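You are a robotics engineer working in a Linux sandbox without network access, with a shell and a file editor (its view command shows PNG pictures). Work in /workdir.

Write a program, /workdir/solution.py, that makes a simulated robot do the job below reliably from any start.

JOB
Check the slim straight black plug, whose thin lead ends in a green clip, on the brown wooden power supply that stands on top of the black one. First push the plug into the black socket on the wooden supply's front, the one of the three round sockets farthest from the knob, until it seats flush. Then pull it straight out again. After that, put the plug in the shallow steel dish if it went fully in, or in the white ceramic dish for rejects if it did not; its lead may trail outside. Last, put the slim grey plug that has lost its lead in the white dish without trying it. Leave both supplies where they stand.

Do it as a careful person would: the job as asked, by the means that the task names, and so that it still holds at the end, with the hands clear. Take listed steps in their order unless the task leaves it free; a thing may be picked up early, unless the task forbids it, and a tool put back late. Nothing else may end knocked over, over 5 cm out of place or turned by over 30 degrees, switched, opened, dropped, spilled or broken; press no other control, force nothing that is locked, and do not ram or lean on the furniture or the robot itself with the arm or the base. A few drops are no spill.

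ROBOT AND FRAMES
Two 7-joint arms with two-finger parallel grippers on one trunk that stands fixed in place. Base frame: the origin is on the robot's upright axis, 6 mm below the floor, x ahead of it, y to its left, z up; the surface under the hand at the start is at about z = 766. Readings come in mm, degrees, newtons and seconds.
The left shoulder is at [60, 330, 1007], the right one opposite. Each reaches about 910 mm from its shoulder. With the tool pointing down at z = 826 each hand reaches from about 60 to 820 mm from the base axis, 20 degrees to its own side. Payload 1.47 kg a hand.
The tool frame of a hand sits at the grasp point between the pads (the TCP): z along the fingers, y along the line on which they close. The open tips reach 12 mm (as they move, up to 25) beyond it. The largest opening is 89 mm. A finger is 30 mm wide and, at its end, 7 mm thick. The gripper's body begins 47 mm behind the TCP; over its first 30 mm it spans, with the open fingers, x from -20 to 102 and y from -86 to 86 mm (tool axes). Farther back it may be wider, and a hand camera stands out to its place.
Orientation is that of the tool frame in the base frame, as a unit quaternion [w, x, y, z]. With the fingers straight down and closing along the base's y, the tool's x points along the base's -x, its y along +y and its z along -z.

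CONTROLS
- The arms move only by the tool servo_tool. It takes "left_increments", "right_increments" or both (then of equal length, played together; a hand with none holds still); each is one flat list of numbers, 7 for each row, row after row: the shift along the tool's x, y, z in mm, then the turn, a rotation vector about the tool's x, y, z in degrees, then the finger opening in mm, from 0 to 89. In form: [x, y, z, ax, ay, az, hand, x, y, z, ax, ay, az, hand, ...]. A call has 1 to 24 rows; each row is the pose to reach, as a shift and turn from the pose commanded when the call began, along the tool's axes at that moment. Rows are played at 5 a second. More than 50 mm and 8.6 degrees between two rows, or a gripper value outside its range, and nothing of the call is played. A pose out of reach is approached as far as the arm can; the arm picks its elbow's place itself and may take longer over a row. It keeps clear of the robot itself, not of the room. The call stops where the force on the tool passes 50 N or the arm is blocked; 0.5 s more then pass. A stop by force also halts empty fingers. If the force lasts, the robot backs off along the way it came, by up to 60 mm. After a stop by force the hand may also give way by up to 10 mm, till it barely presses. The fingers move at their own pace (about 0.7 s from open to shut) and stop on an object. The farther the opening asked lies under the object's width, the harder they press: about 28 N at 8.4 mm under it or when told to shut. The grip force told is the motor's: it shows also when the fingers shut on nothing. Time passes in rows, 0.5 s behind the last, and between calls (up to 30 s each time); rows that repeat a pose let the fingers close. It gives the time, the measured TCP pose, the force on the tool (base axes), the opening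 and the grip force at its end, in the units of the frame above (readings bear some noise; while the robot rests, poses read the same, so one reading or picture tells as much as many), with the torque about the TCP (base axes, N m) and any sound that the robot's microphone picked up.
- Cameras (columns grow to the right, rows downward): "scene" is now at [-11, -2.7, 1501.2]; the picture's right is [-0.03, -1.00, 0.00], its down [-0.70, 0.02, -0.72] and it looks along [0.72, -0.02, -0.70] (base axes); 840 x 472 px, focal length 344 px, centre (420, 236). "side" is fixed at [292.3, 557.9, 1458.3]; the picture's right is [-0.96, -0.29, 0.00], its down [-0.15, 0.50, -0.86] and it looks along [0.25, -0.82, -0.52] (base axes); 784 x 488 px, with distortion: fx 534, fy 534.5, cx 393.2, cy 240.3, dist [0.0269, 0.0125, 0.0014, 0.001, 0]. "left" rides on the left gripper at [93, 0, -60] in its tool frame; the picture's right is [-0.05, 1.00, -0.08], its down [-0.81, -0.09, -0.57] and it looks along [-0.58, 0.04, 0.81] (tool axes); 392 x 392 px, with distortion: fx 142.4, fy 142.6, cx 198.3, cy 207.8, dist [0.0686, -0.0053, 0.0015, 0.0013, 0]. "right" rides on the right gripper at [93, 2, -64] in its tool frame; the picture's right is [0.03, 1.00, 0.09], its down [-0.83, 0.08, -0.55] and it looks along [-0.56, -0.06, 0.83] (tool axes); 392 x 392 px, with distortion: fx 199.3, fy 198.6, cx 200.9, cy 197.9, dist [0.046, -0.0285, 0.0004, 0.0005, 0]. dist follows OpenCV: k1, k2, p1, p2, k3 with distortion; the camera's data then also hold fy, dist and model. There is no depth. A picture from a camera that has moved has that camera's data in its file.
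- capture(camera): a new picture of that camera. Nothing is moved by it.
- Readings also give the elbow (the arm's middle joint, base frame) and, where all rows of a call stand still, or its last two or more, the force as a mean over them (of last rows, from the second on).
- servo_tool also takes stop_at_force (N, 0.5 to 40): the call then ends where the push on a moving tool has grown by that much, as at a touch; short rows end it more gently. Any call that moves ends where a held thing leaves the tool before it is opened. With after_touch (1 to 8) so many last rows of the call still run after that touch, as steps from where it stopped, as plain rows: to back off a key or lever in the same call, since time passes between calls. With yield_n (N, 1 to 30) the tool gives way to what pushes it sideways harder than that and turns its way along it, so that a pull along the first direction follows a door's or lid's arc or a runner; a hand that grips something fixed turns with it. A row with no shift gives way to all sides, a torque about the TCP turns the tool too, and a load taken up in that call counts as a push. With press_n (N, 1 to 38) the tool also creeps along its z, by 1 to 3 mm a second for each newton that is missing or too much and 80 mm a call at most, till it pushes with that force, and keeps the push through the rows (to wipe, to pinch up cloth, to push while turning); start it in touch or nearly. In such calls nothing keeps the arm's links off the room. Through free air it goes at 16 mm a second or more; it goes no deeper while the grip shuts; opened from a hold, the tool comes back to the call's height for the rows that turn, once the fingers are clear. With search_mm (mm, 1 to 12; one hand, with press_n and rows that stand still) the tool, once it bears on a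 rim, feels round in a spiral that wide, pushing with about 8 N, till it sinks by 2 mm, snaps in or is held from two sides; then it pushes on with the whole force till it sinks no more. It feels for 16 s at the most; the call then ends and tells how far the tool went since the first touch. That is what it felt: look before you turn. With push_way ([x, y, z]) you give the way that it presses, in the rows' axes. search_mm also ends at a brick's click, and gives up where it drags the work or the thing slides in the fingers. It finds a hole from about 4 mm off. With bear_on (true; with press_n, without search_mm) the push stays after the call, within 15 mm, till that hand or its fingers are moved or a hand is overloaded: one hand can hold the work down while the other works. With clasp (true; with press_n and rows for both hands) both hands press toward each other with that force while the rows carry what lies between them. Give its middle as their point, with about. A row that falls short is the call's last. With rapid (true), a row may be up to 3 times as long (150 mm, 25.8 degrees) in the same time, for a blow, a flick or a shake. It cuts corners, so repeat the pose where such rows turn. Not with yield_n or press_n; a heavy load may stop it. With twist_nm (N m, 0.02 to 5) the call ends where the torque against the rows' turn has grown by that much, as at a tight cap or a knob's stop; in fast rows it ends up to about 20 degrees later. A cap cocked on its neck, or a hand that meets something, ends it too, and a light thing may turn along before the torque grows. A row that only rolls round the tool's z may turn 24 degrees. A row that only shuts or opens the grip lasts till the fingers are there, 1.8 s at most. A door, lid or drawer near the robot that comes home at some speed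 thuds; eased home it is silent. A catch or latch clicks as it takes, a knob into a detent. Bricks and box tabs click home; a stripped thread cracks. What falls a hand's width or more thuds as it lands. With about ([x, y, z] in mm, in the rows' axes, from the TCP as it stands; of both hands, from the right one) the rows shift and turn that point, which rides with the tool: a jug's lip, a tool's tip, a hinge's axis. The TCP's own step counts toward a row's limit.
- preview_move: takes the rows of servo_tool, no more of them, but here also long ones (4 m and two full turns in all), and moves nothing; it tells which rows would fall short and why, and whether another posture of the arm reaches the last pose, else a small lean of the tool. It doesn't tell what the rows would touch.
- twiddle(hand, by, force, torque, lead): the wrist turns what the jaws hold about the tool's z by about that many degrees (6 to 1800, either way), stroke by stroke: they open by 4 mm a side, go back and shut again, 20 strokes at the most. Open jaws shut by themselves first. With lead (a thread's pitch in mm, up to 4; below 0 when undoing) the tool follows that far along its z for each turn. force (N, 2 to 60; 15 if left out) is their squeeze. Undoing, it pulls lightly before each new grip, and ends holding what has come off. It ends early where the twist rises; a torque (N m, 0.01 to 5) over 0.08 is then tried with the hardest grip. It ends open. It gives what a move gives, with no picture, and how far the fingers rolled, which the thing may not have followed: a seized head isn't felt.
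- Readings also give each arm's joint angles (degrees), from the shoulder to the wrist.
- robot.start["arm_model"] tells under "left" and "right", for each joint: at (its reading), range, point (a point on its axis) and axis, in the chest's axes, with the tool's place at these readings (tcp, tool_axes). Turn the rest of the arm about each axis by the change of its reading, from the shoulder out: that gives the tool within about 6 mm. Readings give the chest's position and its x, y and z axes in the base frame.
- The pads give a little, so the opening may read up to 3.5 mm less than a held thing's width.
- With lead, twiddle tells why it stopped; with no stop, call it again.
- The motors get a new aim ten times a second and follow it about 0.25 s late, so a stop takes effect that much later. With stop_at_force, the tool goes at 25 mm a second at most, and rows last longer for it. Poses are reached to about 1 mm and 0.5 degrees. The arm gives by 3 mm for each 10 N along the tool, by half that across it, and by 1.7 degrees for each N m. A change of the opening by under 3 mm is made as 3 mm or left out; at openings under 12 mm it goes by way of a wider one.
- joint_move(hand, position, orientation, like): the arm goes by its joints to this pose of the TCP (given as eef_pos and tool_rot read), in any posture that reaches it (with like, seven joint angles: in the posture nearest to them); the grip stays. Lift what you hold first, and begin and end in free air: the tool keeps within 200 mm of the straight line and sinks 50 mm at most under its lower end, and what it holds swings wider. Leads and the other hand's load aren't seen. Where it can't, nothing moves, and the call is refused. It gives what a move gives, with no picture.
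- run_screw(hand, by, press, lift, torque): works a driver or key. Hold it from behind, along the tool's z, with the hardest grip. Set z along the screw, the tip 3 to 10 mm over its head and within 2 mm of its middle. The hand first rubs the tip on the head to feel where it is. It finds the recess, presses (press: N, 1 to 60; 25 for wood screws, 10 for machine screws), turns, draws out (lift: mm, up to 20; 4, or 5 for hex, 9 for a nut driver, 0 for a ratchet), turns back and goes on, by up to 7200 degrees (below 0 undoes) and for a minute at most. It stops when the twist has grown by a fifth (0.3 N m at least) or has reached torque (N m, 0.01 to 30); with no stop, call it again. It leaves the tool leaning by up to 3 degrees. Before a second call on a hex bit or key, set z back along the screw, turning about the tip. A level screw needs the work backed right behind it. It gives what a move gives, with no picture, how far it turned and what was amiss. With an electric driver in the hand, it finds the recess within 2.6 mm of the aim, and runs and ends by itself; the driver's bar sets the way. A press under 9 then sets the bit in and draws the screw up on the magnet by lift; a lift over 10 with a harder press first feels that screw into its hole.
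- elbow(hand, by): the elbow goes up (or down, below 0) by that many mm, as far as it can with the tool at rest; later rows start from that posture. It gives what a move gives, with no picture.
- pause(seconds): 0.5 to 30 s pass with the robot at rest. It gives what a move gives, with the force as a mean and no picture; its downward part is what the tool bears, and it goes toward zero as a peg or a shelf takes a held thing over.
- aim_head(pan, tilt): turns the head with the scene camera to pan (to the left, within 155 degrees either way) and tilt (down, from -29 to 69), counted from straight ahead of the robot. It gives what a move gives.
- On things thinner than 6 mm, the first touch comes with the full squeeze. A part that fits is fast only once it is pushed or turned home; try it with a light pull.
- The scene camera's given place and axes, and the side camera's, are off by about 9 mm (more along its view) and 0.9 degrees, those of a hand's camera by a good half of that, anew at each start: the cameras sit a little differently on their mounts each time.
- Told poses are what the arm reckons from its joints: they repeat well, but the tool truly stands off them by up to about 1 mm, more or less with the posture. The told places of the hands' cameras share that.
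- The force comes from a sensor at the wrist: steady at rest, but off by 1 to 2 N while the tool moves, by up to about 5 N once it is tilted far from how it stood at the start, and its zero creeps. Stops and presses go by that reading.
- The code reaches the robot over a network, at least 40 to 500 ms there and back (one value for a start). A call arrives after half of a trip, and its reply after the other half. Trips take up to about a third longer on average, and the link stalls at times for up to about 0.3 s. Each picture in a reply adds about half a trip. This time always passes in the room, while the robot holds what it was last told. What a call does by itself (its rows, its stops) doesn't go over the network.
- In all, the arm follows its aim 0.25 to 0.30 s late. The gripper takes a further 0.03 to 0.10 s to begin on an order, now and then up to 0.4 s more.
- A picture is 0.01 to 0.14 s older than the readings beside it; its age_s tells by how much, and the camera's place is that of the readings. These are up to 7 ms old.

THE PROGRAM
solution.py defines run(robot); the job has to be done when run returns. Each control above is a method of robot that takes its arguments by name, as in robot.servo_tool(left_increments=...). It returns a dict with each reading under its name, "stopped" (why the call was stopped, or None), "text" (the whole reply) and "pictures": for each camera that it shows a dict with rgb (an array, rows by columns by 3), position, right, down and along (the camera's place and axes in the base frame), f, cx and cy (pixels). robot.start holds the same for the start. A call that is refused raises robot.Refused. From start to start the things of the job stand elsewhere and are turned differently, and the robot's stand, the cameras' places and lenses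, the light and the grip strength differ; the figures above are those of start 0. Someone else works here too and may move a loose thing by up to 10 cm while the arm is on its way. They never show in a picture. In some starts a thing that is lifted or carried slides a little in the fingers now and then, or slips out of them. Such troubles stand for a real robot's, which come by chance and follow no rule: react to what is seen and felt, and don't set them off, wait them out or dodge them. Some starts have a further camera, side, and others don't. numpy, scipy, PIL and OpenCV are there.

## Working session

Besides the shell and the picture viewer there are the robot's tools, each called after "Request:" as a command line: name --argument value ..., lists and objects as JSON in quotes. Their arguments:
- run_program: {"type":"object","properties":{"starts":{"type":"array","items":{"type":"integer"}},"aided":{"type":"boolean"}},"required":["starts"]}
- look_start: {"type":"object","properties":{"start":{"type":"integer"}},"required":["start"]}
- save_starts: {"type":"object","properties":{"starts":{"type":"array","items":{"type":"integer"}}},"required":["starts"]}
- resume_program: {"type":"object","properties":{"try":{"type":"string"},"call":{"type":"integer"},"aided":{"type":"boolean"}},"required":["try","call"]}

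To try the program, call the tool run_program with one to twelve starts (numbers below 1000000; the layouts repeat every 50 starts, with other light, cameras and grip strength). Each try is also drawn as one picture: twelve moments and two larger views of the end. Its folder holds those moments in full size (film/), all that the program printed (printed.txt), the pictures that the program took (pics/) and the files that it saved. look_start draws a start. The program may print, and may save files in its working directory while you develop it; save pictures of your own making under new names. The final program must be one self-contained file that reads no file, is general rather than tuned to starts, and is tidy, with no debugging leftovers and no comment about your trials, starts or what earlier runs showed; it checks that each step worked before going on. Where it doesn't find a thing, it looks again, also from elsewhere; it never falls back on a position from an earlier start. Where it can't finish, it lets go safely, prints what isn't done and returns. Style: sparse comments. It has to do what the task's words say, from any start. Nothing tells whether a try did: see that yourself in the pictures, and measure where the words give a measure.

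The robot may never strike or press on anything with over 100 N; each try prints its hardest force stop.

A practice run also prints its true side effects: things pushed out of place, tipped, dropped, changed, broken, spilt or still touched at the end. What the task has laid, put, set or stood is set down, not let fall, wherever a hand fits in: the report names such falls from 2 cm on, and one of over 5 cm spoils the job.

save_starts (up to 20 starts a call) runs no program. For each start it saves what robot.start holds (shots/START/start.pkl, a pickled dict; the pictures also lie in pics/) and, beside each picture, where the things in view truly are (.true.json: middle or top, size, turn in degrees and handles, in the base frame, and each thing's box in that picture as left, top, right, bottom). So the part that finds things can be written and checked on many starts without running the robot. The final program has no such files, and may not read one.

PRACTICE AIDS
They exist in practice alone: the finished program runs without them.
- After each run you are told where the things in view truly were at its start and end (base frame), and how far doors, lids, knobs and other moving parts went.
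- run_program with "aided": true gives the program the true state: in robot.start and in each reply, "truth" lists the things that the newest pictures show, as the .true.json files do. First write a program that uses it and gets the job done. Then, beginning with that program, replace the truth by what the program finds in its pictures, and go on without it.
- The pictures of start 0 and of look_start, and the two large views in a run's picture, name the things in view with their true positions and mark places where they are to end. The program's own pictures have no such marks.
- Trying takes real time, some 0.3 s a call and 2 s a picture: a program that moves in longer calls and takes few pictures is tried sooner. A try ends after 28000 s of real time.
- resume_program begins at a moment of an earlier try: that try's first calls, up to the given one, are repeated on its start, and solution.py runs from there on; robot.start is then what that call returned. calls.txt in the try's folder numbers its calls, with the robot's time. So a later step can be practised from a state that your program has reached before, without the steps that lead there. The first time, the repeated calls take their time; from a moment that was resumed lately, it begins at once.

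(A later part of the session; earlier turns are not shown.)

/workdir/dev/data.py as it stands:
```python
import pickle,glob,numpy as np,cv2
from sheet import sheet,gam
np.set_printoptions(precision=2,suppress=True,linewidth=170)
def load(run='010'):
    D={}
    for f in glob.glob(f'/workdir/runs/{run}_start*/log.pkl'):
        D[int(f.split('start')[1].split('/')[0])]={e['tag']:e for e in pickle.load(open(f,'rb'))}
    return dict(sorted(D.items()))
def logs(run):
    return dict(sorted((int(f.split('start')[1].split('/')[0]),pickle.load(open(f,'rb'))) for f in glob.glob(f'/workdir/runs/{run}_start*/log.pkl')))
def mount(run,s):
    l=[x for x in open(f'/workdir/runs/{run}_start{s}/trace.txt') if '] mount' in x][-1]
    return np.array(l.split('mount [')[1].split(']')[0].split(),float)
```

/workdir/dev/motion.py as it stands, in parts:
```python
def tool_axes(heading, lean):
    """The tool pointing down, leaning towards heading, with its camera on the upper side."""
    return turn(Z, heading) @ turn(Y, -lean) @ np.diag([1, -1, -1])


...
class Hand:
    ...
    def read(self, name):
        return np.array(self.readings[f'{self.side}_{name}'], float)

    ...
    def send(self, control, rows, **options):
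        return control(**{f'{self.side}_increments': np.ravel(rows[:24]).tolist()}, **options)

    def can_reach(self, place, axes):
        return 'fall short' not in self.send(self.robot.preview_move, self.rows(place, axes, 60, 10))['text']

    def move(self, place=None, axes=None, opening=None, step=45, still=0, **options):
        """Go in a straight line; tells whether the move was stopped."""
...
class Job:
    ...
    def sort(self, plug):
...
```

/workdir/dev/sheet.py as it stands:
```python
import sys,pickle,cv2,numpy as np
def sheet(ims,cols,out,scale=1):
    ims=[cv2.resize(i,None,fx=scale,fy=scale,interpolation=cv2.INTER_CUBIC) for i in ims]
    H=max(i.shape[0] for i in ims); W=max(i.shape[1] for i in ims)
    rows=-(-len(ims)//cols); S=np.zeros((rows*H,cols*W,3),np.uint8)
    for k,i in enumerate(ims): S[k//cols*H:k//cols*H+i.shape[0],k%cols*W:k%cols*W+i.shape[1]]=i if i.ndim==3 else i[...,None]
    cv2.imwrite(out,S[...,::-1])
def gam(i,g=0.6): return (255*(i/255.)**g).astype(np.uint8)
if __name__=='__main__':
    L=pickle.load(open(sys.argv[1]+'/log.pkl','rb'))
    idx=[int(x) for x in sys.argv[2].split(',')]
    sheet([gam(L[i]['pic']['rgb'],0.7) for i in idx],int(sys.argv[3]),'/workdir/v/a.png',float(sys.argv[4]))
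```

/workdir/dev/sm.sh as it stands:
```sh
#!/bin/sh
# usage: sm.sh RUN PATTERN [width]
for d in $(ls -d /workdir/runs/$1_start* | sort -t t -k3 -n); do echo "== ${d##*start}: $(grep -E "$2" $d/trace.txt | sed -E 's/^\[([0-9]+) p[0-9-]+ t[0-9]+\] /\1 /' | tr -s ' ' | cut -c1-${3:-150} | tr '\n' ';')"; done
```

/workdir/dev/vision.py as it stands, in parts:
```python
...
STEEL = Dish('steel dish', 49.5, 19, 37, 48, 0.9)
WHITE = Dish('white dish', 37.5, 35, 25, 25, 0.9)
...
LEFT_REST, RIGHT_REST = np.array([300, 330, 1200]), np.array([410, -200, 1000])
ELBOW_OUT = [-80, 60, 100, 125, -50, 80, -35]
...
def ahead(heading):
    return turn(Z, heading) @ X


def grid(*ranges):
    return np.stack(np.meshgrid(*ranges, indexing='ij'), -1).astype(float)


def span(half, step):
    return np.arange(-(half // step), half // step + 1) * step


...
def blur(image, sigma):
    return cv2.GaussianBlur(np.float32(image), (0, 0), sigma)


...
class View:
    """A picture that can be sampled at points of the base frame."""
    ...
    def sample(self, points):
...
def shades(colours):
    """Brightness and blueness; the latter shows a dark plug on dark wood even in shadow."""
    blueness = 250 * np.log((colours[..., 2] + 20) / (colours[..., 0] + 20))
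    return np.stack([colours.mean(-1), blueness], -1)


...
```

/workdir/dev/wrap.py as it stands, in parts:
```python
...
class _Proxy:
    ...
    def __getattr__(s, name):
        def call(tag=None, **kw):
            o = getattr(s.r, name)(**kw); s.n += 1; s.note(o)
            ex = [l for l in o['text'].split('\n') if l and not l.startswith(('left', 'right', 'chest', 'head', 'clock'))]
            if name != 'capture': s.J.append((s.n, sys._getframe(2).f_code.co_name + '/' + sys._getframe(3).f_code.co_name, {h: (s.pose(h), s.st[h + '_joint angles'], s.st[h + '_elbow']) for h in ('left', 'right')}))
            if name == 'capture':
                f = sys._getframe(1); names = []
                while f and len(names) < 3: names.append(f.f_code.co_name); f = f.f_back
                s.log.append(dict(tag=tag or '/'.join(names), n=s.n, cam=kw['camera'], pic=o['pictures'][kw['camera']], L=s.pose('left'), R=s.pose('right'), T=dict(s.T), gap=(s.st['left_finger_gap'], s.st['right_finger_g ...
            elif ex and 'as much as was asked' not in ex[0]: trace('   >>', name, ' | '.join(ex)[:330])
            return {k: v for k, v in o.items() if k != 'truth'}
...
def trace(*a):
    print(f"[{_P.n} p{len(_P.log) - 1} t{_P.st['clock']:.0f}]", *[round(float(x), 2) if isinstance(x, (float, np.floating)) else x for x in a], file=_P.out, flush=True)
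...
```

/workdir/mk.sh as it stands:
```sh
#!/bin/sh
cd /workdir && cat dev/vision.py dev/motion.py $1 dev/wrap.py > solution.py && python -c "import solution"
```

```bash
cd /workdir; ls runs | tail -30; cut -c1-260 runs/016_start13/trace.txt
```

```text
010_start5
010_start6
010_start7
010_start8
010_start9
011_start1
011_start7
012_start7
013_start7
014_start0
014_start12
014_start16
014_start19
014_start2
014_start3
014_start4
014_start5
014_start6
014_start7
014_start8
014_start9
015_start4
016_start10
016_start11
016_start12
016_start13
016_start14
016_start19
016_start3
016_start4
[4 p0 t7] scene stack [737.12 -68.55 918.    -2.79] 0.91
[6 p1 t12] hand stack [757.65 -76.01 902.61  -2.46] 0.91
[10 p3 t16] mount [ 2.  -4.2 -5. ] 0.33
[12 p4 t19] front [746.71 -69.92 907.3   -2.28] 0.67
[14 p4 t26] rest [ 44.7 -28.4 -27.7 137.8   0.5  60.5 -61. ]
[15 p4 t30] unwound [-85.1  65.3 122.  134.6 -44.9  78.8 -22.7]
[21 p7 t40] survey steel dish ([344.0, -38.0], 1.1) ([344.0, -40.0], 1.1) ([590.0, -243.0], 0.57)
[21 p7 t40] survey white dish ([449.0, 114.0], 1.1) ([647.0, -124.0], 0.56) ([660.0, -212.0], 0.55)
[21 p7 t40] survey grey plug ([451.0, 30.0], 0.92) ([452.0, 28.0], 0.84) ([500.0, -48.0], 0.77) ([499.0, -48.0], 0.74)
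[21 p7 t40] survey black plug ([499.0, -48.0], 0.86) ([500.0, -48.0], 0.79) ([537.0, -468.0], 0.67) ([327.0, -366.0], 0.64)
[23 p8 t46] locate black plug [499.03 -47.76 755.7   89.29] 0.85
[23 p8 t46] clashes 0
[24 p8 t46]    >> preview_move every row is in reach
[27 p9 t50] close black plug [498.96 -47.48 755.7   89.  ] 0.79
[30 p9 t56] touch [-0.27 -0.84  0.27]
[31 p9 t58] grip 7.1 27.8
[32 p10 t58]    TRUTH gripped black [498.0, -68.0, 756.0] 0.0 90 in tool [-3.32 -0.14 33.95] fresh supply [831.0, -116.0, 925.0] -93.0
[40 p10 t79] left press 23.68 [-3.3  2.2 24.3] [0.58 0.94 4.06]
[41 p11 t79]    TRUTH carried black [655.0, -67.0, 908.0] -91.0 91 in tool [-4.26  0.39 33.29] fresh supply [831.0, -116.0, 925.0] -93.0
[44 p13 t81] refit [747.94 -68.97 907.14  -2.28] 0.64
[48 p13 t89] in 1.01 [-0.9 -0.3  0. ]
[49 p13 t107]    >> servo_tool the right tool went since the first touch: [1.0, -2.5, -0.4]
[49 p13 t107] search 11.51 [-11.7   1.8  12.2]
[50 p13 t108] push [-34.82 -18.73  14.36] [-13.8   1.2  12.7] [-0.5 -0.4 23.2]
[51 p13 t109] push [-34.63 -18.62  14.36] [-16.    0.3  13.4] [ 0.1 -0.6 23. ]
[52 p13 t110] push [-34.43 -18.52  14.36] [-18.2   0.   13.7] [ 0.7 -0.6 23. ]
[53 p13 t111] push [-34.24 -18.41  14.26] [-20.3  -0.7  14.4] [ 1.3 -0.7 22.9]
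[54 p13 t112] push [-33.94 -18.3   14.26] [-22.2  -0.4  14.8] [ 2.1 -1.1 22.8]
[55 p13 t113] push [-32.47 -17.54  14.16] [-23.6  -0.7  14.6] [ 2.5 -1.3 22.9]
[56 p13 t114] push [-31.28 -17.19  13.66] [-24.1  -0.7  14.1] [ 3.2 -1.3 22.6]
[57 p13 t116] push [-30.6  -16.66  13.66] [-24.6  -0.2  13.6] [ 3.2 -1.5 22.7]
[58 p13 t116] push [-29.62 -16.32  13.46] [-24.7  -0.7  13.6] [ 3.9 -1.7 22.8]
[59 p13 t118] push [-28.72 -16.09  13.16] [-25.2   0.4  13.5] [ 4.5 -1.9 22.5]
[60 p13 t119] push [-28.23 -15.97  13.16] [-27.   -0.3  13.9] [ 5.  -2.  22.4]
[61 p13 t120] push [-27.15 -15.42  13.06] [-27.7  -0.2  14. ] [ 5.6 -2.1 22.4]
[62 p13 t121] push [-26.95 -15.32  13.06] [-29.7  -0.9  14.7] [ 6.4 -2.4 22.2]
[63 p13 t122] push [-26.65 -15.3   13.06] [-33.6  -1.   15.2] [ 7.4 -2.9 21.8]
[64 p14 t122]    TRUTH pushed black [740.0, -70.0, 906.0] -92.0 93 in tool [-5.1   0.88 26.86] fresh supply [834.0, -118.0, 925.0] -93.0
[65 p14 t123] pull 19.74 [-27.1   1.1  13.8]
[66 p14 t124] pull 19.9 [-19.    2.4  12.3]
[67 p14 t125] pull 19.89 [-11.8   4.6  10.6]
[68 p14 t126] pull 19.62 [-5.7  6.4  9.3]
[69 p14 t126] pull 19.37 [-0.3  8.2  7.5]
[70 p14 t127] pull 17.91 [2.8 9.  7.3]
[71 p14 t128] pull 16.19 [4.6 8.4 5.8]
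[72 p14 t129] pull 13.47 [6.4 8.1 6.3]
[73 p14 t130] pull 9.07 [-0.1 -0.1  0.2]
[74 p14 t131] pull 5.58 [-0.2 -0.2  0.3]
[75 p14 t132] pull 3.18 [-0.2 -0.2  0.2]
[76 p14 t133] pull -0.52 [-0.2  0.1  0.2]
[77 p14 t134] pull -3.33 [ 0.  -0.3  0.4]
[83 p14 t150] turned down [-31.8  22.   62.7 111.3 -21.8  50.1  -4.4]
[85 p15 t152]    TRUTH over black [498.0, -74.0, 814.0] 0.0 90 in tool [-5.36  0.13 27.41] fresh supply [834.0, -118.0, 925.0] -93.0
[88 p15 t161] set down [ 0.23 -0.41  0.37]
[90 p15 t164] SETBACK the black plug did not go fully in
[92 p16 t165] locate black plug [496.82 -54.23 755.7   92.46] 0.86
[92 p16 t165] clashes 0
[93 p16 t165]    >> preview_move every row is in reach
[96 p17 t170] close black plug [496.31 -53.83 755.7   93.17] 0.81
[99 p17 t176] touch [-0.53  0.34  0.17]
[100 p17 t177] grip 7.1 27.7
[101 p18 t177]    TRUTH gripped black [497.0, -75.0, 756.0] 0.0 93 in tool [-4.35  0.19 32.36] fresh supply [834.0, -118.0, 925.0] -93.0
[109 p18 t197] left press 23.66 [-1.5  1.4 23.5] [-0.62  0.51  4.23]
[110 p19 t197]    TRUTH carried black [656.0, -65.0, 907.0] -94.0 92 in tool [-5.68  0.42 32.51] fresh supply [834.0, -118.0, 925.0] -93.0
[113 p21 t199] refit [750.93 -70.3  907.11  -2.28] 0.62
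[117 p21 t209] in 9.0 [ 0.6 -0.2  1.5]
[118 p21 t210] push [-36.18 -17.05  15.09] [-0.6 -2.3  2. ] [-1.2  0.2 23.8]
[119 p21 t211] push [-35.48 -17.02  15.29] [-1.5 -2.6  2.1] [-1.1  0.  23.7]
[120 p21 t212] push [-35.28 -16.92  15.39] [-5.7 -3.8  3.1] [-0.7  0.2 23.5]
[121 p21 t213] push [-35.19 -16.81  15.29] [-7.8 -4.6  3.5] [-0.7 -0.1 23.4]
[122 p21 t214] push [-34.99 -16.8   15.29] [-9.4 -4.1  3.5] [-0.4 -0.3 23.6]
[123 p21 t215] push [-34.8  -16.4   14.99] [-13.6  -5.4   4.4] [-0.1 -0.3 23.5]
[124 p21 t216] push [-34.61 -16.19  14.99] [-15.9  -6.1   4.6] [ 0.3 -0.1 23.2]
[125 p21 t217] push [-34.02 -15.96  15.19] [-18.   -6.7   4.9] [ 0.2 -0.2 23.3]
[126 p21 t218] push [-33.82 -15.86  15.09] [-19.7  -6.4   5. ] [ 0.6 -0.2 23.2]
[127 p21 t219]    >> servo_tool heard: snap
[127 p21 t219] push [-32.41 -16.1   15.59] [-19.6  -7.2   5.5] [ 0.6 -0.2 23.2]
[128 p21 t220] push [-31.45 -15.16  15.49] [-19.2  -6.7   5. ] [ 1.6  0.  23.2]
[129 p22 t220]    TRUTH pushed black [742.0, -69.0, 907.0] -94.0 90 in tool [-4.93  0.91 31.35] fresh supply [835.0, -118.0, 925.0] -94.0
[130 p22 t222] pull 13.48 [-13.6  -5.3   5.4]
[131 p22 t222] pull 13.4 [-5.8 -1.3  4.2]
[132 p22 t223] pull 13.41 [0.3 0.6 3.2]
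[133 p22 t224] pull 13.4 [5.1 2.4 2.2]
[134 p22 t225] pull 13.4 [12.   4.8 -0.1]
[135 p22 t227]    >> servo_tool heard: pop
[135 p22 t227] pull 4.97 [ 0.5  2.8 -0.6]
[136 p22 t228] pull 2.23 [ 0.   0.4 -0.4]
[137 p22 t229] pull -0.42 [0.  0.1 0. ]
[138 p22 t230] pull -3.77 [0.2 0.3 0.2]
[144 p22 t246] turned down [  1.7  13.2  25.5 109.3  -3.5  49.3 -16.8]
[146 p23 t248] locate steel dish [341.82 -38.73 751.3 ] 1.1
[148 p24 t250] over dish [ 0.  -0.5  0. ] 0.85
[149 p25 t250]    TRUTH over black [341.0, -41.0, 814.0] 7.0 83 in tool [-4.83 -0.26 31.57] fresh supply [835.0, -117.0, 925.0] -94.0
[152 p25 t258] set down [-0.22 -0.49  1.36]
[156 p26 t262] locate steel dish [342.32 -39.23 751.3 ] 1.09
[158 p27 t264] in dish black plug steel dish 1.87 0.86
[160 p27 t268] rest [ -8.6 -26.4  18.5 137.5  24.9  64.7 -81.9]
[161 p27 t271] unwound [-85.1  65.4 121.8 134.7 -44.9  78.8 -22.8]
[163 p28 t273] locate grey plug [450.61  29.85 755.5    8.43] 0.93
[163 p28 t273] grasps 8.43 [0, 0, 0]
[166 p29 t279] close grey plug [448.45  29.6  755.5    8.32] 0.9
[169 p29 t285] touch [-0.12  0.39  0.7 ]
[170 p29 t286] grip 8.5 28.4
[171 p30 t286]    TRUTH gripped grey  [433.0, 28.0, 756.0] -81.0 90 in tool [ 0.97 -0.25 20.9 ] fresh supply [835.0, -117.0, 925.0] -94.0
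[174 p31 t291] locate white dish [449.11 114.85 751.3 ] 1.09
[176 p32 t293] over dish [-1.   2.5  0. ] 0.94
[177 p33 t293]    TRUTH over grey  [449.0, 116.0, 812.0] 0.0 90 in tool [ 1.16 -0.1  21.2 ] fresh supply [835.0, -117.0, 925.0] -94.0
[180 p33 t301] set down [0.49 0.73 1.9 ]
[184 p34 t306] locate white dish [449.11 115.35 751.3 ] 1.08
[186 p35 t307] in dish grey plug white dish 1.74 0.7
[187 p35 t310] end cpu 18.48
```

```bash
cd /workdir; dev/sm.sh 016 "\] grip" 60; dev/sm.sh 016 "set down|over dish" 70; cut -c1-200 runs/016_start14/trace.txt | tail -42
```

```text
== 3: 30 grip 9.2 28.0;49 grip 7.2 28.1;123 grip 8.1 27.7;
== 4: 31 grip 7.1 28.1;97 grip 8.5 27.8;
== 10: 31 grip 7.3 27.7;97 grip 8.4 27.8;
== 11: 31 grip 7.3 28.0;117 grip 8.2 27.8;
== 12: 31 grip 7.2 27.8;92 grip 8.5 27.8;
== 13: 31 grip 7.1 27.8;100 grip 7.1 27.7;170 grip 8.5 28.4;
== 14: 31 grip 7.1 27.9;
== 19: 31 grip 7.2 28.1;106 grip 8.4 27.9;
== 3: 37 set down [ 0.31 -0.05 1.64];91 over dish [-1. 0. 0.] 0.89;95 set down [ 0.57 -0.16 2.32];129 over dish [-1. -0.5 0. ] 0.61;133 set down [ 0.2 -0.19 3.44];
== 4: 76 over dish [ 0.5 -0.5 0. ] 0.78;80 set down [-0.1 0.51 1.56];103 over dish [-0.5 2. 0. ] 0.89;107 set down [-0.33 -0.36 2.86];
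== 10: 76 over dish [-0.5 3. 0. ] 0.78;80 set down [ 0.1 -0.23 -1.16];103 over dish [-0.5 3. 0. ] 0.7;107 set down [0.4 0.25 1.41];
== 11: 85 over dish [3. 1. 0.] 0.81;89 set down [-0.4 -0.04 2.56];123 over dish [-0.5 0. 0. ] 0.96;127 set down [0.05 0.2 1.51];
== 12: 71 over dish [-1. 0. 0.] 0.73;75 set down [-0.5 -0.28 2.14];102 over dish [-1. 1.5 0. ] 0.46;106 set down [0. 0.55 2.49];
== 13: 88 set down [ 0.23 -0.41 0.37];148 over dish [ 0. -0.5 0. ] 0.85;152 set down [-0.22 -0.49 1.36];176 over dish [-1. 2.5 0. ] 0.94;180 set down [0.49 0.73 1.9 ];
== 14: 
== 19: 85 over dish [0. 2. 0.] 0.74;89 set down [ 0.9 -0.03 -0.45];112 over dish [0.5 3. 0. ] 0.85;116 set down [-0.45 0.64 1.36];
[55 p13 t99] push [-35.57 -16.62  13.05] [-13.8  -4.8   1. ] [ 1.  -0.3 24.2]
[56 p13 t100]    >> servo_tool heard: snap
[56 p13 t100] push [-32.07 -17.14  14.85] [-11.4  -4.9   3. ] [ 0.9 -0.3 24.5]
[57 p13 t101] push [-32.07 -17.14  14.85] [-13.4  -5.8   3. ] [ 1.1 -0.6 24.2]
[58 p14 t101]    TRUTH pushed black [709.0, -20.0, 921.0] -90.0 90 in tool [-4.09  0.11 30.94] fresh supply [805.0, -63.0, 939.0] -90.0
[59 p14 t102] pull 12.95 [-7.2 -3.1  3. ]
[60 p14 t103] pull 12.94 [-1.3 -0.5  3.1]
[61 p14 t104] pull 12.99 [4.7 2.5 3.1]
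[62 p14 t105] pull 12.91 [9.1 4.5 3.1]
[63 p14 t106]    >> servo_tool heard: pop
[63 p14 t106] pull 5.02 [0.9 1.3 0.8]
[64 p14 t107] pull 1.38 [-0.1  0.1  0.1]
[65 p14 t108] pull -1.32 [ 0.2 -0.1 -0.5]
[66 p14 t108] pull -4.23 [-0.1  0.  -0.3]
[72 p14 t124] turned down [-35.8  65.6  99.7 105.1 -68.6  83.6  27.4]
[74 p15 t127] locate steel dish [285.5 -64.5 764.1] 1.1
[77 p15 t130] SETBACK the right hand did not reach [286. -86. 851.]
[79 p16 t131] locate steel dish [285.  -64.5 764.1] 1.1
[82 p16 t136] SETBACK the right hand did not reach [285. -86. 851.]
[84 p17 t136] locate steel dish [284.  -64.5 764.1] 1.1
[87 p17 t139] SETBACK the right hand did not reach [284. -86. 851.]
[89 p18 t140] locate steel dish [284.  -64.  764.1] 1.08
[92 p18 t144] SETBACK the right hand did not reach [284. -86. 851.]
[94 p19 t144] locate steel dish [284.5 -64.5 764.1] 1.09
[97 p19 t148] SETBACK the right hand did not reach [284. -86. 851.]
[99 p20 t148] locate steel dish [284.5 -64.5 764.1] 1.1
[102 p20 t151] SETBACK the right hand did not reach [284. -86. 851.]
[102 p20 t151] CK)
    ~~~~~~~~~~~^^^^^^^^^^^^^^^^^
  File "solution.py", line 768, in persist
    return step(*args)
  File "solution.py", line 761, in sort
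    self.set_down(spot, tool_axes(90, min(self.right.load.lean, dish.lean)), dish)
    ~~~~~~~~~~~~~^^^^^^^^^^^^^^^^^^^^^^^^^^^^^^^^^^^^^^^^^^^^^^^^^^^^^^^^^^^^^^^^^
  File "solution.py", line 613, in set_down
    hand.go(place + 55 * Z, axes)
    ~~~~~~~^^^^^^^^^^^^^^^^^^^^^^
  File "solution.py", line 393, in go
    raise Setback(f'the {self.side} hand did not reach {np.round(place)}')
<run_path>.Setback: the right hand did not reach [284. -86. 851.]

[102 p20 t151] end cpu 14.19
```

```bash
cd /workdir; cat runs/016_start14/calls.txt | sed -n 70,78p; cat > dev/x2.py <<'EOF'


def run(robot):
    job = Job(robot)
    hand = job.right
    hand.opening = 0
    def table(tag):
        trace(tag, hand.read('joint angles'), hand.place)
        for lean in (48, 25, 0):
            for heading in (60, 90, 110, 130):
                rows = []
                for x in (250, 280, 310, 350, 450, 600):
                    rows.append(''.join('#' if hand.can_reach(np.array([x, y, 800]) - 22 * ahead(heading), tool_axes(heading, lean)) else '.' for y in (-400, -300, -200, -100, 0, 100, 200)))
                trace(lean, heading, *rows)
    trace(hand.send(robot.preview_move, hand.rows(np.array([286, -86, 851]), tool_axes(90, 48), 60, 10))['text'])
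    table('here')
    job.table = 764
    hand.move(RIGHT_REST, tool_axes(80, 15))
    orientation = np.roll(Rotation.from_matrix(tool_axes(80, 15)).as_quat(), 1).tolist()
    job.readings.update(robot.joint_move(hand='right', position=RIGHT_REST.tolist(), orientation=orientation, like=ELBOW_OUT))
    table('rest')
EOF
sed -i "s/elif ex and 'as much as was asked' not in ex\[0\]/elif ex and 'as much as was asked' not in ex[0] and name != 'preview_move'/" dev/wrap.py; ./mk.sh dev/x2.py
```

```text
70 117.6 s servo_tool
71 120.5 s servo_tool
72 124.1 s servo_tool
73 127.0 s servo_tool
74 127.2 s capture
75 128.3 s servo_tool
76 129.1 s servo_tool
77 130.1 s servo_tool
78 131.2 s servo_tool
```

Request:
resume_program --try "016_start14" --call 74 --aided true

```text
start 14: the program ran to its end; ended at 316 s after 1011 calls; force stops 0; side effects: wood plug black is still touched; picture: runs/017_start14/film.png
truly, at the start (base frame, mm): straight black plug middle [474.0, -17.0, 770.0], turned 0.0 degrees; wooden power supply middle [804.0, -63.0, 939.0], turned -90.0 degrees; steel parts dish middle [285.0, -63.0, 775.0], turned 37.0 degrees; straight grey plug middle [404.0, 76.0, 769.0], turned -88.0 degrees; white solvent dish middle [365.0, 147.0, 782.0], turned -96.0 degrees
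truly, at the end (base frame, mm): straight black plug middle [410.0, -196.0, 968.0], turned -2.0 degrees; wooden power supply middle [805.0, -63.0, 939.0], turned -90.0 degrees; steel parts dish middle [285.0, -63.0, 775.0], turned 37.0 degrees; straight grey plug middle [404.0, 76.0, 769.0], turned -88.0 degrees; white solvent dish middle [365.0, 147.0, 782.0], turned -96.0 degrees; thin green-clip lead middle [460.0, -214.0, 859.0]; green test clip middle [384.0, -231.0, 770.0], turned -139.0 degrees; flux tub middle [544.0, -39.0, 782.0], turned -51.0 degrees; iron temperature wheel middle [627.0, -115.0, 784.0], turned to 25.0 degrees (shut -125.0, open 125.0); wooden supply switch middle [713.0, -103.0, 954.0], turned to -12.0 degrees (shut -12.0, open 12.0); wooden supply knob middle [711.0, -105.0, 926.0], turned to -135.0 degrees (shut -135.0, open 135.0); transistor heat sink middle [302.0, -426.0, 768.0], turned -109.0 degrees; large screwdriver middle [713.0, -376.0, 776.0], turned -15.0 degrees; black meter lead middle [676.0, -180.0, 768.0]; soldering iron middle [687.0, -117.0, 777.0], turned 0.0 degrees; voltage knob middle [712.0, -87.0, 816.0], turned to -135.0 degrees (shut -135.0, open 135.0)
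truly, parts that move: wooden supply switch turns from -12 (shut) to 12 (open) degrees: -12 at the start, -12 to -12 on the way, -12 at the end; wooden supply knob turns from -135 (shut) to 135 (open) degrees: -135 at the start, -135 to -135 on the way, -135 at the end; iron temperature wheel turns from -125 (shut) to 125 (open) degrees: 25 at the start, 25 to 25 on the way, 25 at the end; voltage knob turns from -135 (shut) to 135 (open) degrees: -135 at the start, -135 to -135 on the way, -135 at the end; nipper handle turns from 0 (shut) to 30 (open) degrees: 29.8 at the start, 29.8 to 29.8 on the way, 29.8 at the end; tweezer leaf turns from 0 (shut) to 3 (open) degrees: 3.2 at the start, 3.2 to 3.2 on the way, 3.2 at the end
```

```bash
cd /workdir; cut -c1-400 runs/017_start14/trace.txt
```

```text
[1 p-1 t127] right hand would fall short: row 2 (row 2: the arm would meet the robot's body; short by 33.0 mm and 7.0 degrees; another posture of the arm reaches the last pose)
[1 p-1 t127] here [-98.8  99.3  99.2 167.5 -70.7  70.2 -22.4] [ 288.8 -147.7  874.8]
[43 p-1 t127] 48 60 ....... ......# .....## .....## ####### #######
[85 p-1 t127] 48 90 .....## ....### ####### ####### ####### #######
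[127 p-1 t127] 48 110 ####### ####### ####### ####### ####### #######
[169 p-1 t127] 48 130 ####### ####### ####### ####### ####### .####..
[211 p-1 t127] 25 60 .....## .....## ....### ...#### ####### #######
[253 p-1 t127] 25 90 ....### ...#### ####### ####### ####### #######
[295 p-1 t127] 25 110 ##.#### ####### ####### ####### ####### #######
[337 p-1 t127] 25 130 ####### ####### ####### ####### ####### ######.
[379 p-1 t127] 0 60 ....### ...#### .###### ####### ####### ######.
[421 p-1 t127] 0 90 ...#### #.##### ####### ####### ####### ######.
[463 p-1 t127] 0 110 ...#### #.##### ####### ####### ####### ######.
[505 p-1 t127] 0 130 ..##### ####### ####### ####### ####### ######.
[507 p-1 t224] rest [-85.1  65.3 122.  134.9 -45.1  78.8 -22.6] [ 409.9 -200.   999.3]
[549 p-1 t224] 48 60 .....## #...### #...### ##.#### ####### #######
[591 p-1 t224] 48 90 ##..### ####### ####### ####### ####### #######
[633 p-1 t224] 48 110 ####### ####### ####### ####### ####### #######
[675 p-1 t224] 48 130 ####### ####### ####### ####### ####### ######.
[717 p-1 t224] 25 60 ....### #...### #..#### ##.#### ####### #######
[759 p-1 t224] 25 90 #...### ##.#### ####### ####### ####### #######
[801 p-1 t224] 25 110 ####### ####### ####### ####### ####### #######
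[843 p-1 t224] 25 130 ####### ####### ####### ####### ####### ######.
[885 p-1 t224] 0 60 ..##### ..##### ####### ####### ####### ######.
[927 p-1 t224] 0 90 ..##### ####### ####### ####### ####### ######.
[969 p-1 t224] 0 110 ..##### ####### ####### ####### ####### ######.
[1011 p-1 t224] 0 130 ..##### ####### ####### ####### ####### ######.
[1011 p-1 t224] end cpu 1.95
```

```bash
cd /workdir; cp dev/motion.py dev/motion_v2.py; cp dev/vision.py dev/vision_v2.py; cat dev/t5.py; dev/sm.sh 014 "heard" 40; dev/sm.sh 016 "heard" 40; grep -E "TRUTH|set down|touch|front" runs/016_start10/trace.txt | cut -c1-200
```

```text
from data import *; from vision import *
ims=[]; S=[]
for run in ('014','016'):
  for s,l in logs(run).items():
    m=mount(run,s); V=lambda e: View(e['pic'],e['R'][1]@m); got={}
    for e in l:
        T=e['T']
        if 'look_down' not in e['tag']: continue
        for n,d in (('white solvent dish',WHITE),('steel parts dish',STEEL)):
            c=np.array(T[n]['centre'])-[0,0,d.height/2]; off=e['R'][0]-c
            if abs(off[0])<10 and -95<off[1]<-55 and off[2]<130:
                g=T['straight grey plug']; inn=np.linalg.norm(np.array(g['centre'])-c)<25
                got[d.name[:5],bool(inn)]=(V(e),c,g)
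    out=[]
    for k,(v,c,g) in sorted(got.items()):
        p,q=find_plugs(v,GREY,GLAZE,c+[0,0,6.7],30)[0]
        P=grid(span(34,.5),span(34,.5),[0])[:,:,0]; b=blur(shades(v.sample(c+[0,0,6.7]+P)),5)[np.linalg.norm(P,axis=-1)<22]
        out.append(f'{k} {q:.2f} blue {b[:,1].max()-np.median(b[:,1]):.0f}')
        if k[1]:
            pts,_=plug_model(GREY,GLAZE,.5,.5); a=v.sample(p[:3]+pts@turn(Z,p[3]).T); ims.append(np.uint8(a)); S.append(a)
    print(run,s,' | '.join(out))
A=np.mean(S,0); print(A[[2,16,36,66]][:,[0,6,10,14,16,18,22,26,32]].round().astype(int).reshape(4,-1))
sheet(ims+[np.uint8(A)],16,'../v/a.png',3)
== 0: 52 >> servo_tool heard: snap;52 push [12.85 2.55 -0.14] [-16.1 -3. 1.;54 pull [12.86 2.45 -0.02] [-8.7 -1. 0.6;55 pull [12.91 2.24 0.07] [-2.2 1.4 -0.3;56 pull [12.83 2.21 0.22] [ 4.7 3.7 -0.8;57 pull [12.45 1.47 0.26] [ 8.4 4. -1.2];58 pull [11.2 0.27 0.32] [11.9 3.6 -1.6];59 >> servo_tool heard: pop;59 pull [ 2.71 -0.07 0.14] [-0.9 -2.4 -0;60 pull [0.53 0.08 0.46] [0.2 0.2 0.4] [;61 pull [-2.81 -0.56 0.99] [ 0.2 -0.1 0.;
== 2: 51 >> servo_tool heard: snap;51 push [12.32 0.82 -0.57] [-12.9 -4.8 2;53 pull [12.3 0.82 -0.47] [-5.7 -2. 0.7];54 pull [12.27 0.58 -0.34] [ 0.9 0.3 -1.;55 pull [12.29 0.38 -0.22] [ 5.9 1.8 -2.;56 >> servo_tool heard: pop;56 pull [6.58 0.16 0.33] [ 0.5 0.1 -0.3];57 pull [ 3.15 0.56 -0.12] [0.1 0. 0.9] ;58 pull [0.26 0.02 0.33] [0.1 0.2 0. ] [;59 pull [-2.43 0.17 -0.07] [0.2 0.1 0. ];
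== 3: 54 >> servo_tool heard: snap;54 push [13.32 1.05 -0.42] [-12.1 -2.2 1;56 pull [13.36 1.06 -0.47] [-8.2 -1.8 0.;57 pull [13.39 0.91 -0.26] [-1.8 0.4 -0.;58 pull [13.37 0.6 -0.19] [ 5. 2.4 -1.7];59 >> servo_tool heard: pop;59 pull [7.93 0.65 0.14] [ 0.9 0.4 -1. ];60 pull [ 4.66 0.57 -0.08] [0.1 0.4 0.2];61 pull [2.28 0.31 0.02] [ 0.2 0.4 -0.1];62 pull [-1.76 0.47 0.02] [ 0.2 0.3 -0.2;
== 4: 53 >> servo_tool heard: snap;53 push [12.53 0.7 0.28] [-12.9 -4.8 1.8;55 pull [12.56 0.59 0.07] [-7.8 -2.6 0.9;56 pull [12.43 0.24 -0.14] [-1.9 -1.1 0.;57 pull [12.26 -0.08 -0.79] [4. 1.4 0.1];58 pull [12.11 -0.42 -0.96] [ 9. 3.8 -0.;59 >> servo_tool heard: pop;59 pull [ 3.83 0.41 -0.89] [ 0. -0.1 -0.;60 pull [ 1.28 0.13 -0.2 ] [0.1 0. 0.1] ;61 pull [-1.96 0.43 -0.4 ] [0.1 0.1 0.2];
== 5: 53 >> servo_tool heard: snap;53 push [12.49 -0.94 1.69] [-10. -3.8 1.;55 pull [12.59 -1.02 1.8 ] [-3.8 -0.8 -0;56 pull [12.58 -1.18 1.75] [ 0.7 0.4 -1.;57 pull [12.38 -1.33 1.81] [ 7.2 2.2 -2.;58 >> servo_tool heard: pop;58 pull [ 5.65 -0.67 2.69] [ 0.3 0.1 -0.;59 pull [ 3.12 -1.08 2.1 ] [0.2 0.2 0.2];60 pull [-0.03 -1.05 2.25] [ 0.2 0.1 -0.;
== 6: 53 >> servo_tool heard: snap;53 push [12.16 0.83 -1.19] [-12.6 -2.8 -;55 pull [12.15 0.77 -1.28] [-4.3 -0.7 -1;56 pull [12.06 0.63 -1.44] [ 1.8 2.2 -4.;57 pull [11.83 0.4 -1.46] [ 8.7 4.4 -5.5;58 >> servo_tool heard: pop;58 pull [ 5.6 -1.18 1.74] [ 0.8 -1.6 0.3;59 pull [ 1.79 0.66 -0.38] [-0.8 -1.5 0.;60 pull [-0.65 0.34 0.38] [ 0.2 0.2 -0.1;
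== 7: 53 >> servo_tool heard: snap;53 push [11.03 0.79 1.22] [-12.4 -1.1 1.;55 pull [11.04 0.68 1.36] [-7.3 -0.3 0.2;56 pull [11.06 0.47 1.49] [ 0.6 0.7 -1.2;57 pull [10.91 0.34 1.67] [ 8. 0.6 -1.5];58 >> servo_tool heard: pop;58 pull [4.51 0.51 1.7 ] [-0.6 -0.2 0.5];59 pull [1.63 0.73 0.6 ] [-0.3 0. 0.5] [;60 pull [-1.37 0.74 0.51] [ 0. 0.2 -0.3];
== 8: 55 >> servo_tool heard: snap;55 push [12.42 2.05 -1.67] [-20.1 -6.1 3;57 pull [12.49 1.99 -1.77] [-15.5 -4.7 2;58 pull [12.51 1.96 -1.61] [-7.6 -0.8 0.;59 pull [12.47 1.69 -1.33] [-1.2 1.8 -0.;60 pull [12.48 1.32 -1.04] [ 5.6 4.5 -2.;61 pull [11.83 0.45 -0.94] [11.2 6.7 -3.;62 pull [10.42 -1.08 -0.87] [16.2 7.6 -4;63 >> servo_tool heard: pop;63 pull [ 1.2 -1.82 -0.31] [ 1. -1.3 -0.;64 pull [-2.02 -0.7 -0.85] [-0.2 0. 0.1];
== 9: 54 >> servo_tool heard: snap;54 push [13. 1.95 -0.51] [-18.2 -4.9 0.5;56 pull [13.03 1.81 -0.67] [-12.7 -3. 0.;57 pull [12.87 1.44 -0.87] [-5.6 -0.6 -1;58 pull [12.77 1.35 -0.69] [ 1. 2.3 -1.9;59 pull [12.79 1.15 -0.55] [ 7.5 4.5 -2.;60 pull [12.7 1.01 -0.49] [12.1 6. -2.7];61 >> servo_tool heard: pop;61 pull [4.09 0.13 0.19] [ 0.3 -0.1 -0.3;62 pull [ 0.86 0.38 -0.5 ] [ 0.1 -0.3 -0;63 pull [-2.35 0.4 -0.89] [-0.1 -0.2 -0.;
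== 12: 50 >> servo_tool heard: snap;50 push [11.8 1.01 -1.48] [-8.6 -1.1 -0.;52 pull [11.75 0.97 -1.36] [-1.1 1.6 -3.;53 pull [11.69 0.71 -1.26] [ 6.1 3.6 -5.;54 pull [11.71 0.5 -1.11] [11.3 4.9 -5.7;55 >> servo_tool heard: pop;55 pull [ 5.05 -1.81 2.51] [ 1. -1.4 1.2;56 pull [0.96 0.07 0.09] [ 0. -0.1 0.2] ;57 pull [-2.05 -0.57 0.19] [ 0.3 -0.1 0.;
== 16: 48 >> servo_tool heard: snap;48 push [11.63 0.73 0.02] [-8.2 -1.5 0.2;50 pull [11.6 0.42 0.01] [-2.4 -0.6 1.2];51 pull [11.49 0.32 0.19] [5.5 1.8 1. ] ;52 >> servo_tool heard: pop;52 pull [ 6.28 0.26 -0.38] [-0.6 0.5 -1.;53 pull [3.23 0.26 0.81] [ 0.1 -0.2 0.4];54 pull [ 0.09 0.1 -0.25] [ 0.1 -0.1 -0.;55 pull [-2.94 0.54 0.74] [-0.1 0.3 -0.2;
== 19: 55 >> servo_tool heard: snap;55 push [12.4 0.9 -1.15] [-17.2 -4.4 3.6;57 pull [12.45 0.61 -1. ] [-9.6 -2.9 2.7;58 pull [12.45 0.56 -0.84] [-2.2 -1.5 1.;59 pull [12.37 0.34 -0.81] [ 3.1 -0.5 0.;60 pull [12.17 0.27 -0.75] [10.5 0.9 -1.;61 >> servo_tool heard: pop;61 pull [ 4.5 0.83 -1.37] [-0.2 0.8 0. ];62 pull [ 2.32 -0.24 -1.72] [-0.3 0.7 0.;63 pull [-0.21 -0.85 -1.58] [ 0.2 -0.3 0;
== 3: 71 >> servo_tool heard: snap;78 >> servo_tool heard: pop;
== 4: 55 >> servo_tool heard: snap;62 >> servo_tool heard: pop;
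== 10: 54 >> servo_tool heard: snap;63 >> servo_tool heard: pop;
== 11: 62 >> servo_tool heard: snap;72 >> servo_tool heard: pop;
== 12: 52 >> servo_tool heard: snap;58 >> servo_tool heard: pop;
== 13: 127 >> servo_tool heard: snap;135 >> servo_tool heard: pop;
== 14: 56 >> servo_tool heard: snap;63 >> servo_tool heard: pop;
== 19: 61 >> servo_tool heard: snap;72 >> servo_tool heard: pop;
[12 p4 t17] front [757.63 -63.96 913.99  -6.15] 0.69
[30 p9 t51] touch [ 0.68 -0.6  -0.52]
[32 p10 t52]    TRUTH gripped black [509.0, -49.0, 763.0] -3.0 90 in tool [-3.3   0.41 32.37] fresh supply [839.0, -115.0, 932.0] -96.0
[41 p11 t72]    TRUTH carried black [666.0, -56.0, 916.0] -95.0 90 in tool [-3.7  -0.23 32.14] fresh supply [839.0, -115.0, 932.0] -96.0
[49 p13 t99]    >> servo_tool the right tool went since the first touch: [0.8, -2.7, -2.1]
[56 p14 t105]    TRUTH pushed black [749.0, -63.0, 913.0] -97.0 91 in tool [-4.31  0.32 30.66] fresh supply [840.0, -116.0, 932.0] -96.0
[77 p17 t132]    TRUTH over black [397.0, -237.0, 822.0] 2.0 87 in tool [-2.94  0.25 30.3 ] fresh supply [840.0, -116.0, 932.0] -96.0
[80 p17 t141] set down [ 0.1  -0.23 -1.16]
[96 p21 t162] touch [-0.07  0.16  0.01]
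[98 p22 t164]    TRUTH gripped grey  [438.0, 38.0, 762.0] -92.0 90 in tool [ 1.2  -0.18 21.  ] fresh supply [840.0, -116.0, 932.0] -96.0
[104 p25 t172]    TRUTH over grey  [298.0, 134.0, 820.0] 0.0 90 in tool [ 1.27  0.27 21.1 ] fresh supply [840.0, -116.0, 932.0] -96.0
[107 p25 t179] set down [0.4  0.25 1.41]
```

```bash
cd /workdir/dev; cat > t6.py <<'EOF'
from data import *; from vision import *
import collections
R=collections.defaultdict(list)
for run in ('014','016'):
  for s,l in logs(run).items():
    m=mount(run,s); V=lambda e: View(e['pic'],e['R'][1]@m)
    for e in l:
        T=e['T']
        if 'look_down' not in e['tag']: continue
        for n,d in (('white solvent dish',WHITE),('steel parts dish',STEEL)):
            c=np.array(T[n]['centre'])-[0,0,d.height/2]; off=e['R'][0]-c
            if abs(off[0])<10 and -95<off[1]<-55 and off[2]<130:
                inn=[k[9:13] for k in ('straight grey plug','straight black plug') if np.linalg.norm(np.array(T[k]['centre'])-c)<25]
                P=grid(span(44,1),span(44,1),[0])[:,:,0]; b=blur(shades(V(e).sample(c+[0,0,6.7]+P)),2.5)[np.linalg.norm(P,axis=-1)<d.floor_radius-5]
                b=b-np.median(b,0)
                R[d.name,tuple(inn)].append((-b[:,0].min(),b[:,1].max()))
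for k,v in R.items():
    v=np.array(v); print(k,len(v)); print('  dark',np.sort(v[:,0]).round().astype(int)); print('  blue',np.sort(v[:,1]).round().astype(int))
EOF
python t6.py
```

```text
('steel dish', ()) 25
  dark [21 22 24 25 25 26 26 27 27 27 27 28 28 29 29 30 32 32 32 33 34 38 39 39 40]
  blue [1 1 1 1 1 2 2 2 2 2 2 2 2 2 2 2 2 2 3 3 3 3 3 4 9]
('steel dish', ('blac',)) 26
  dark [ 69  70  76  77  78  78  79  80  80  81  81  81  81  81  83  84  85  85  86  86  86  87  91  92  93 103]
  blue [ 3  3  3  3  4  4  4  4  5  6  6  6  7  7  8  8  8  8  8  8  9  9  9 10 14 27]
('white dish', ()) 13
  dark [14 14 17 18 18 19 24 25 25 26 29 46 49]
  blue [ 1  1  1  1  1  1  2  2  2  2  3  3 10]
('white dish', ('grey',)) 39
  dark [21 22 23 23 23 24 24 24 24 25 25 25 25 25 26 27 28 28 28 29 29 29 29 30 30 30 31 31 32 32 33 33 34 34 34 35 35 37 38]
  blue [25 25 25 25 26 26 26 26 26 26 27 27 27 27 27 27 27 27 27 27 28 28 28 29 29 30 30 30 30 31 31 31 31 31 33 33 33 33 34]
```

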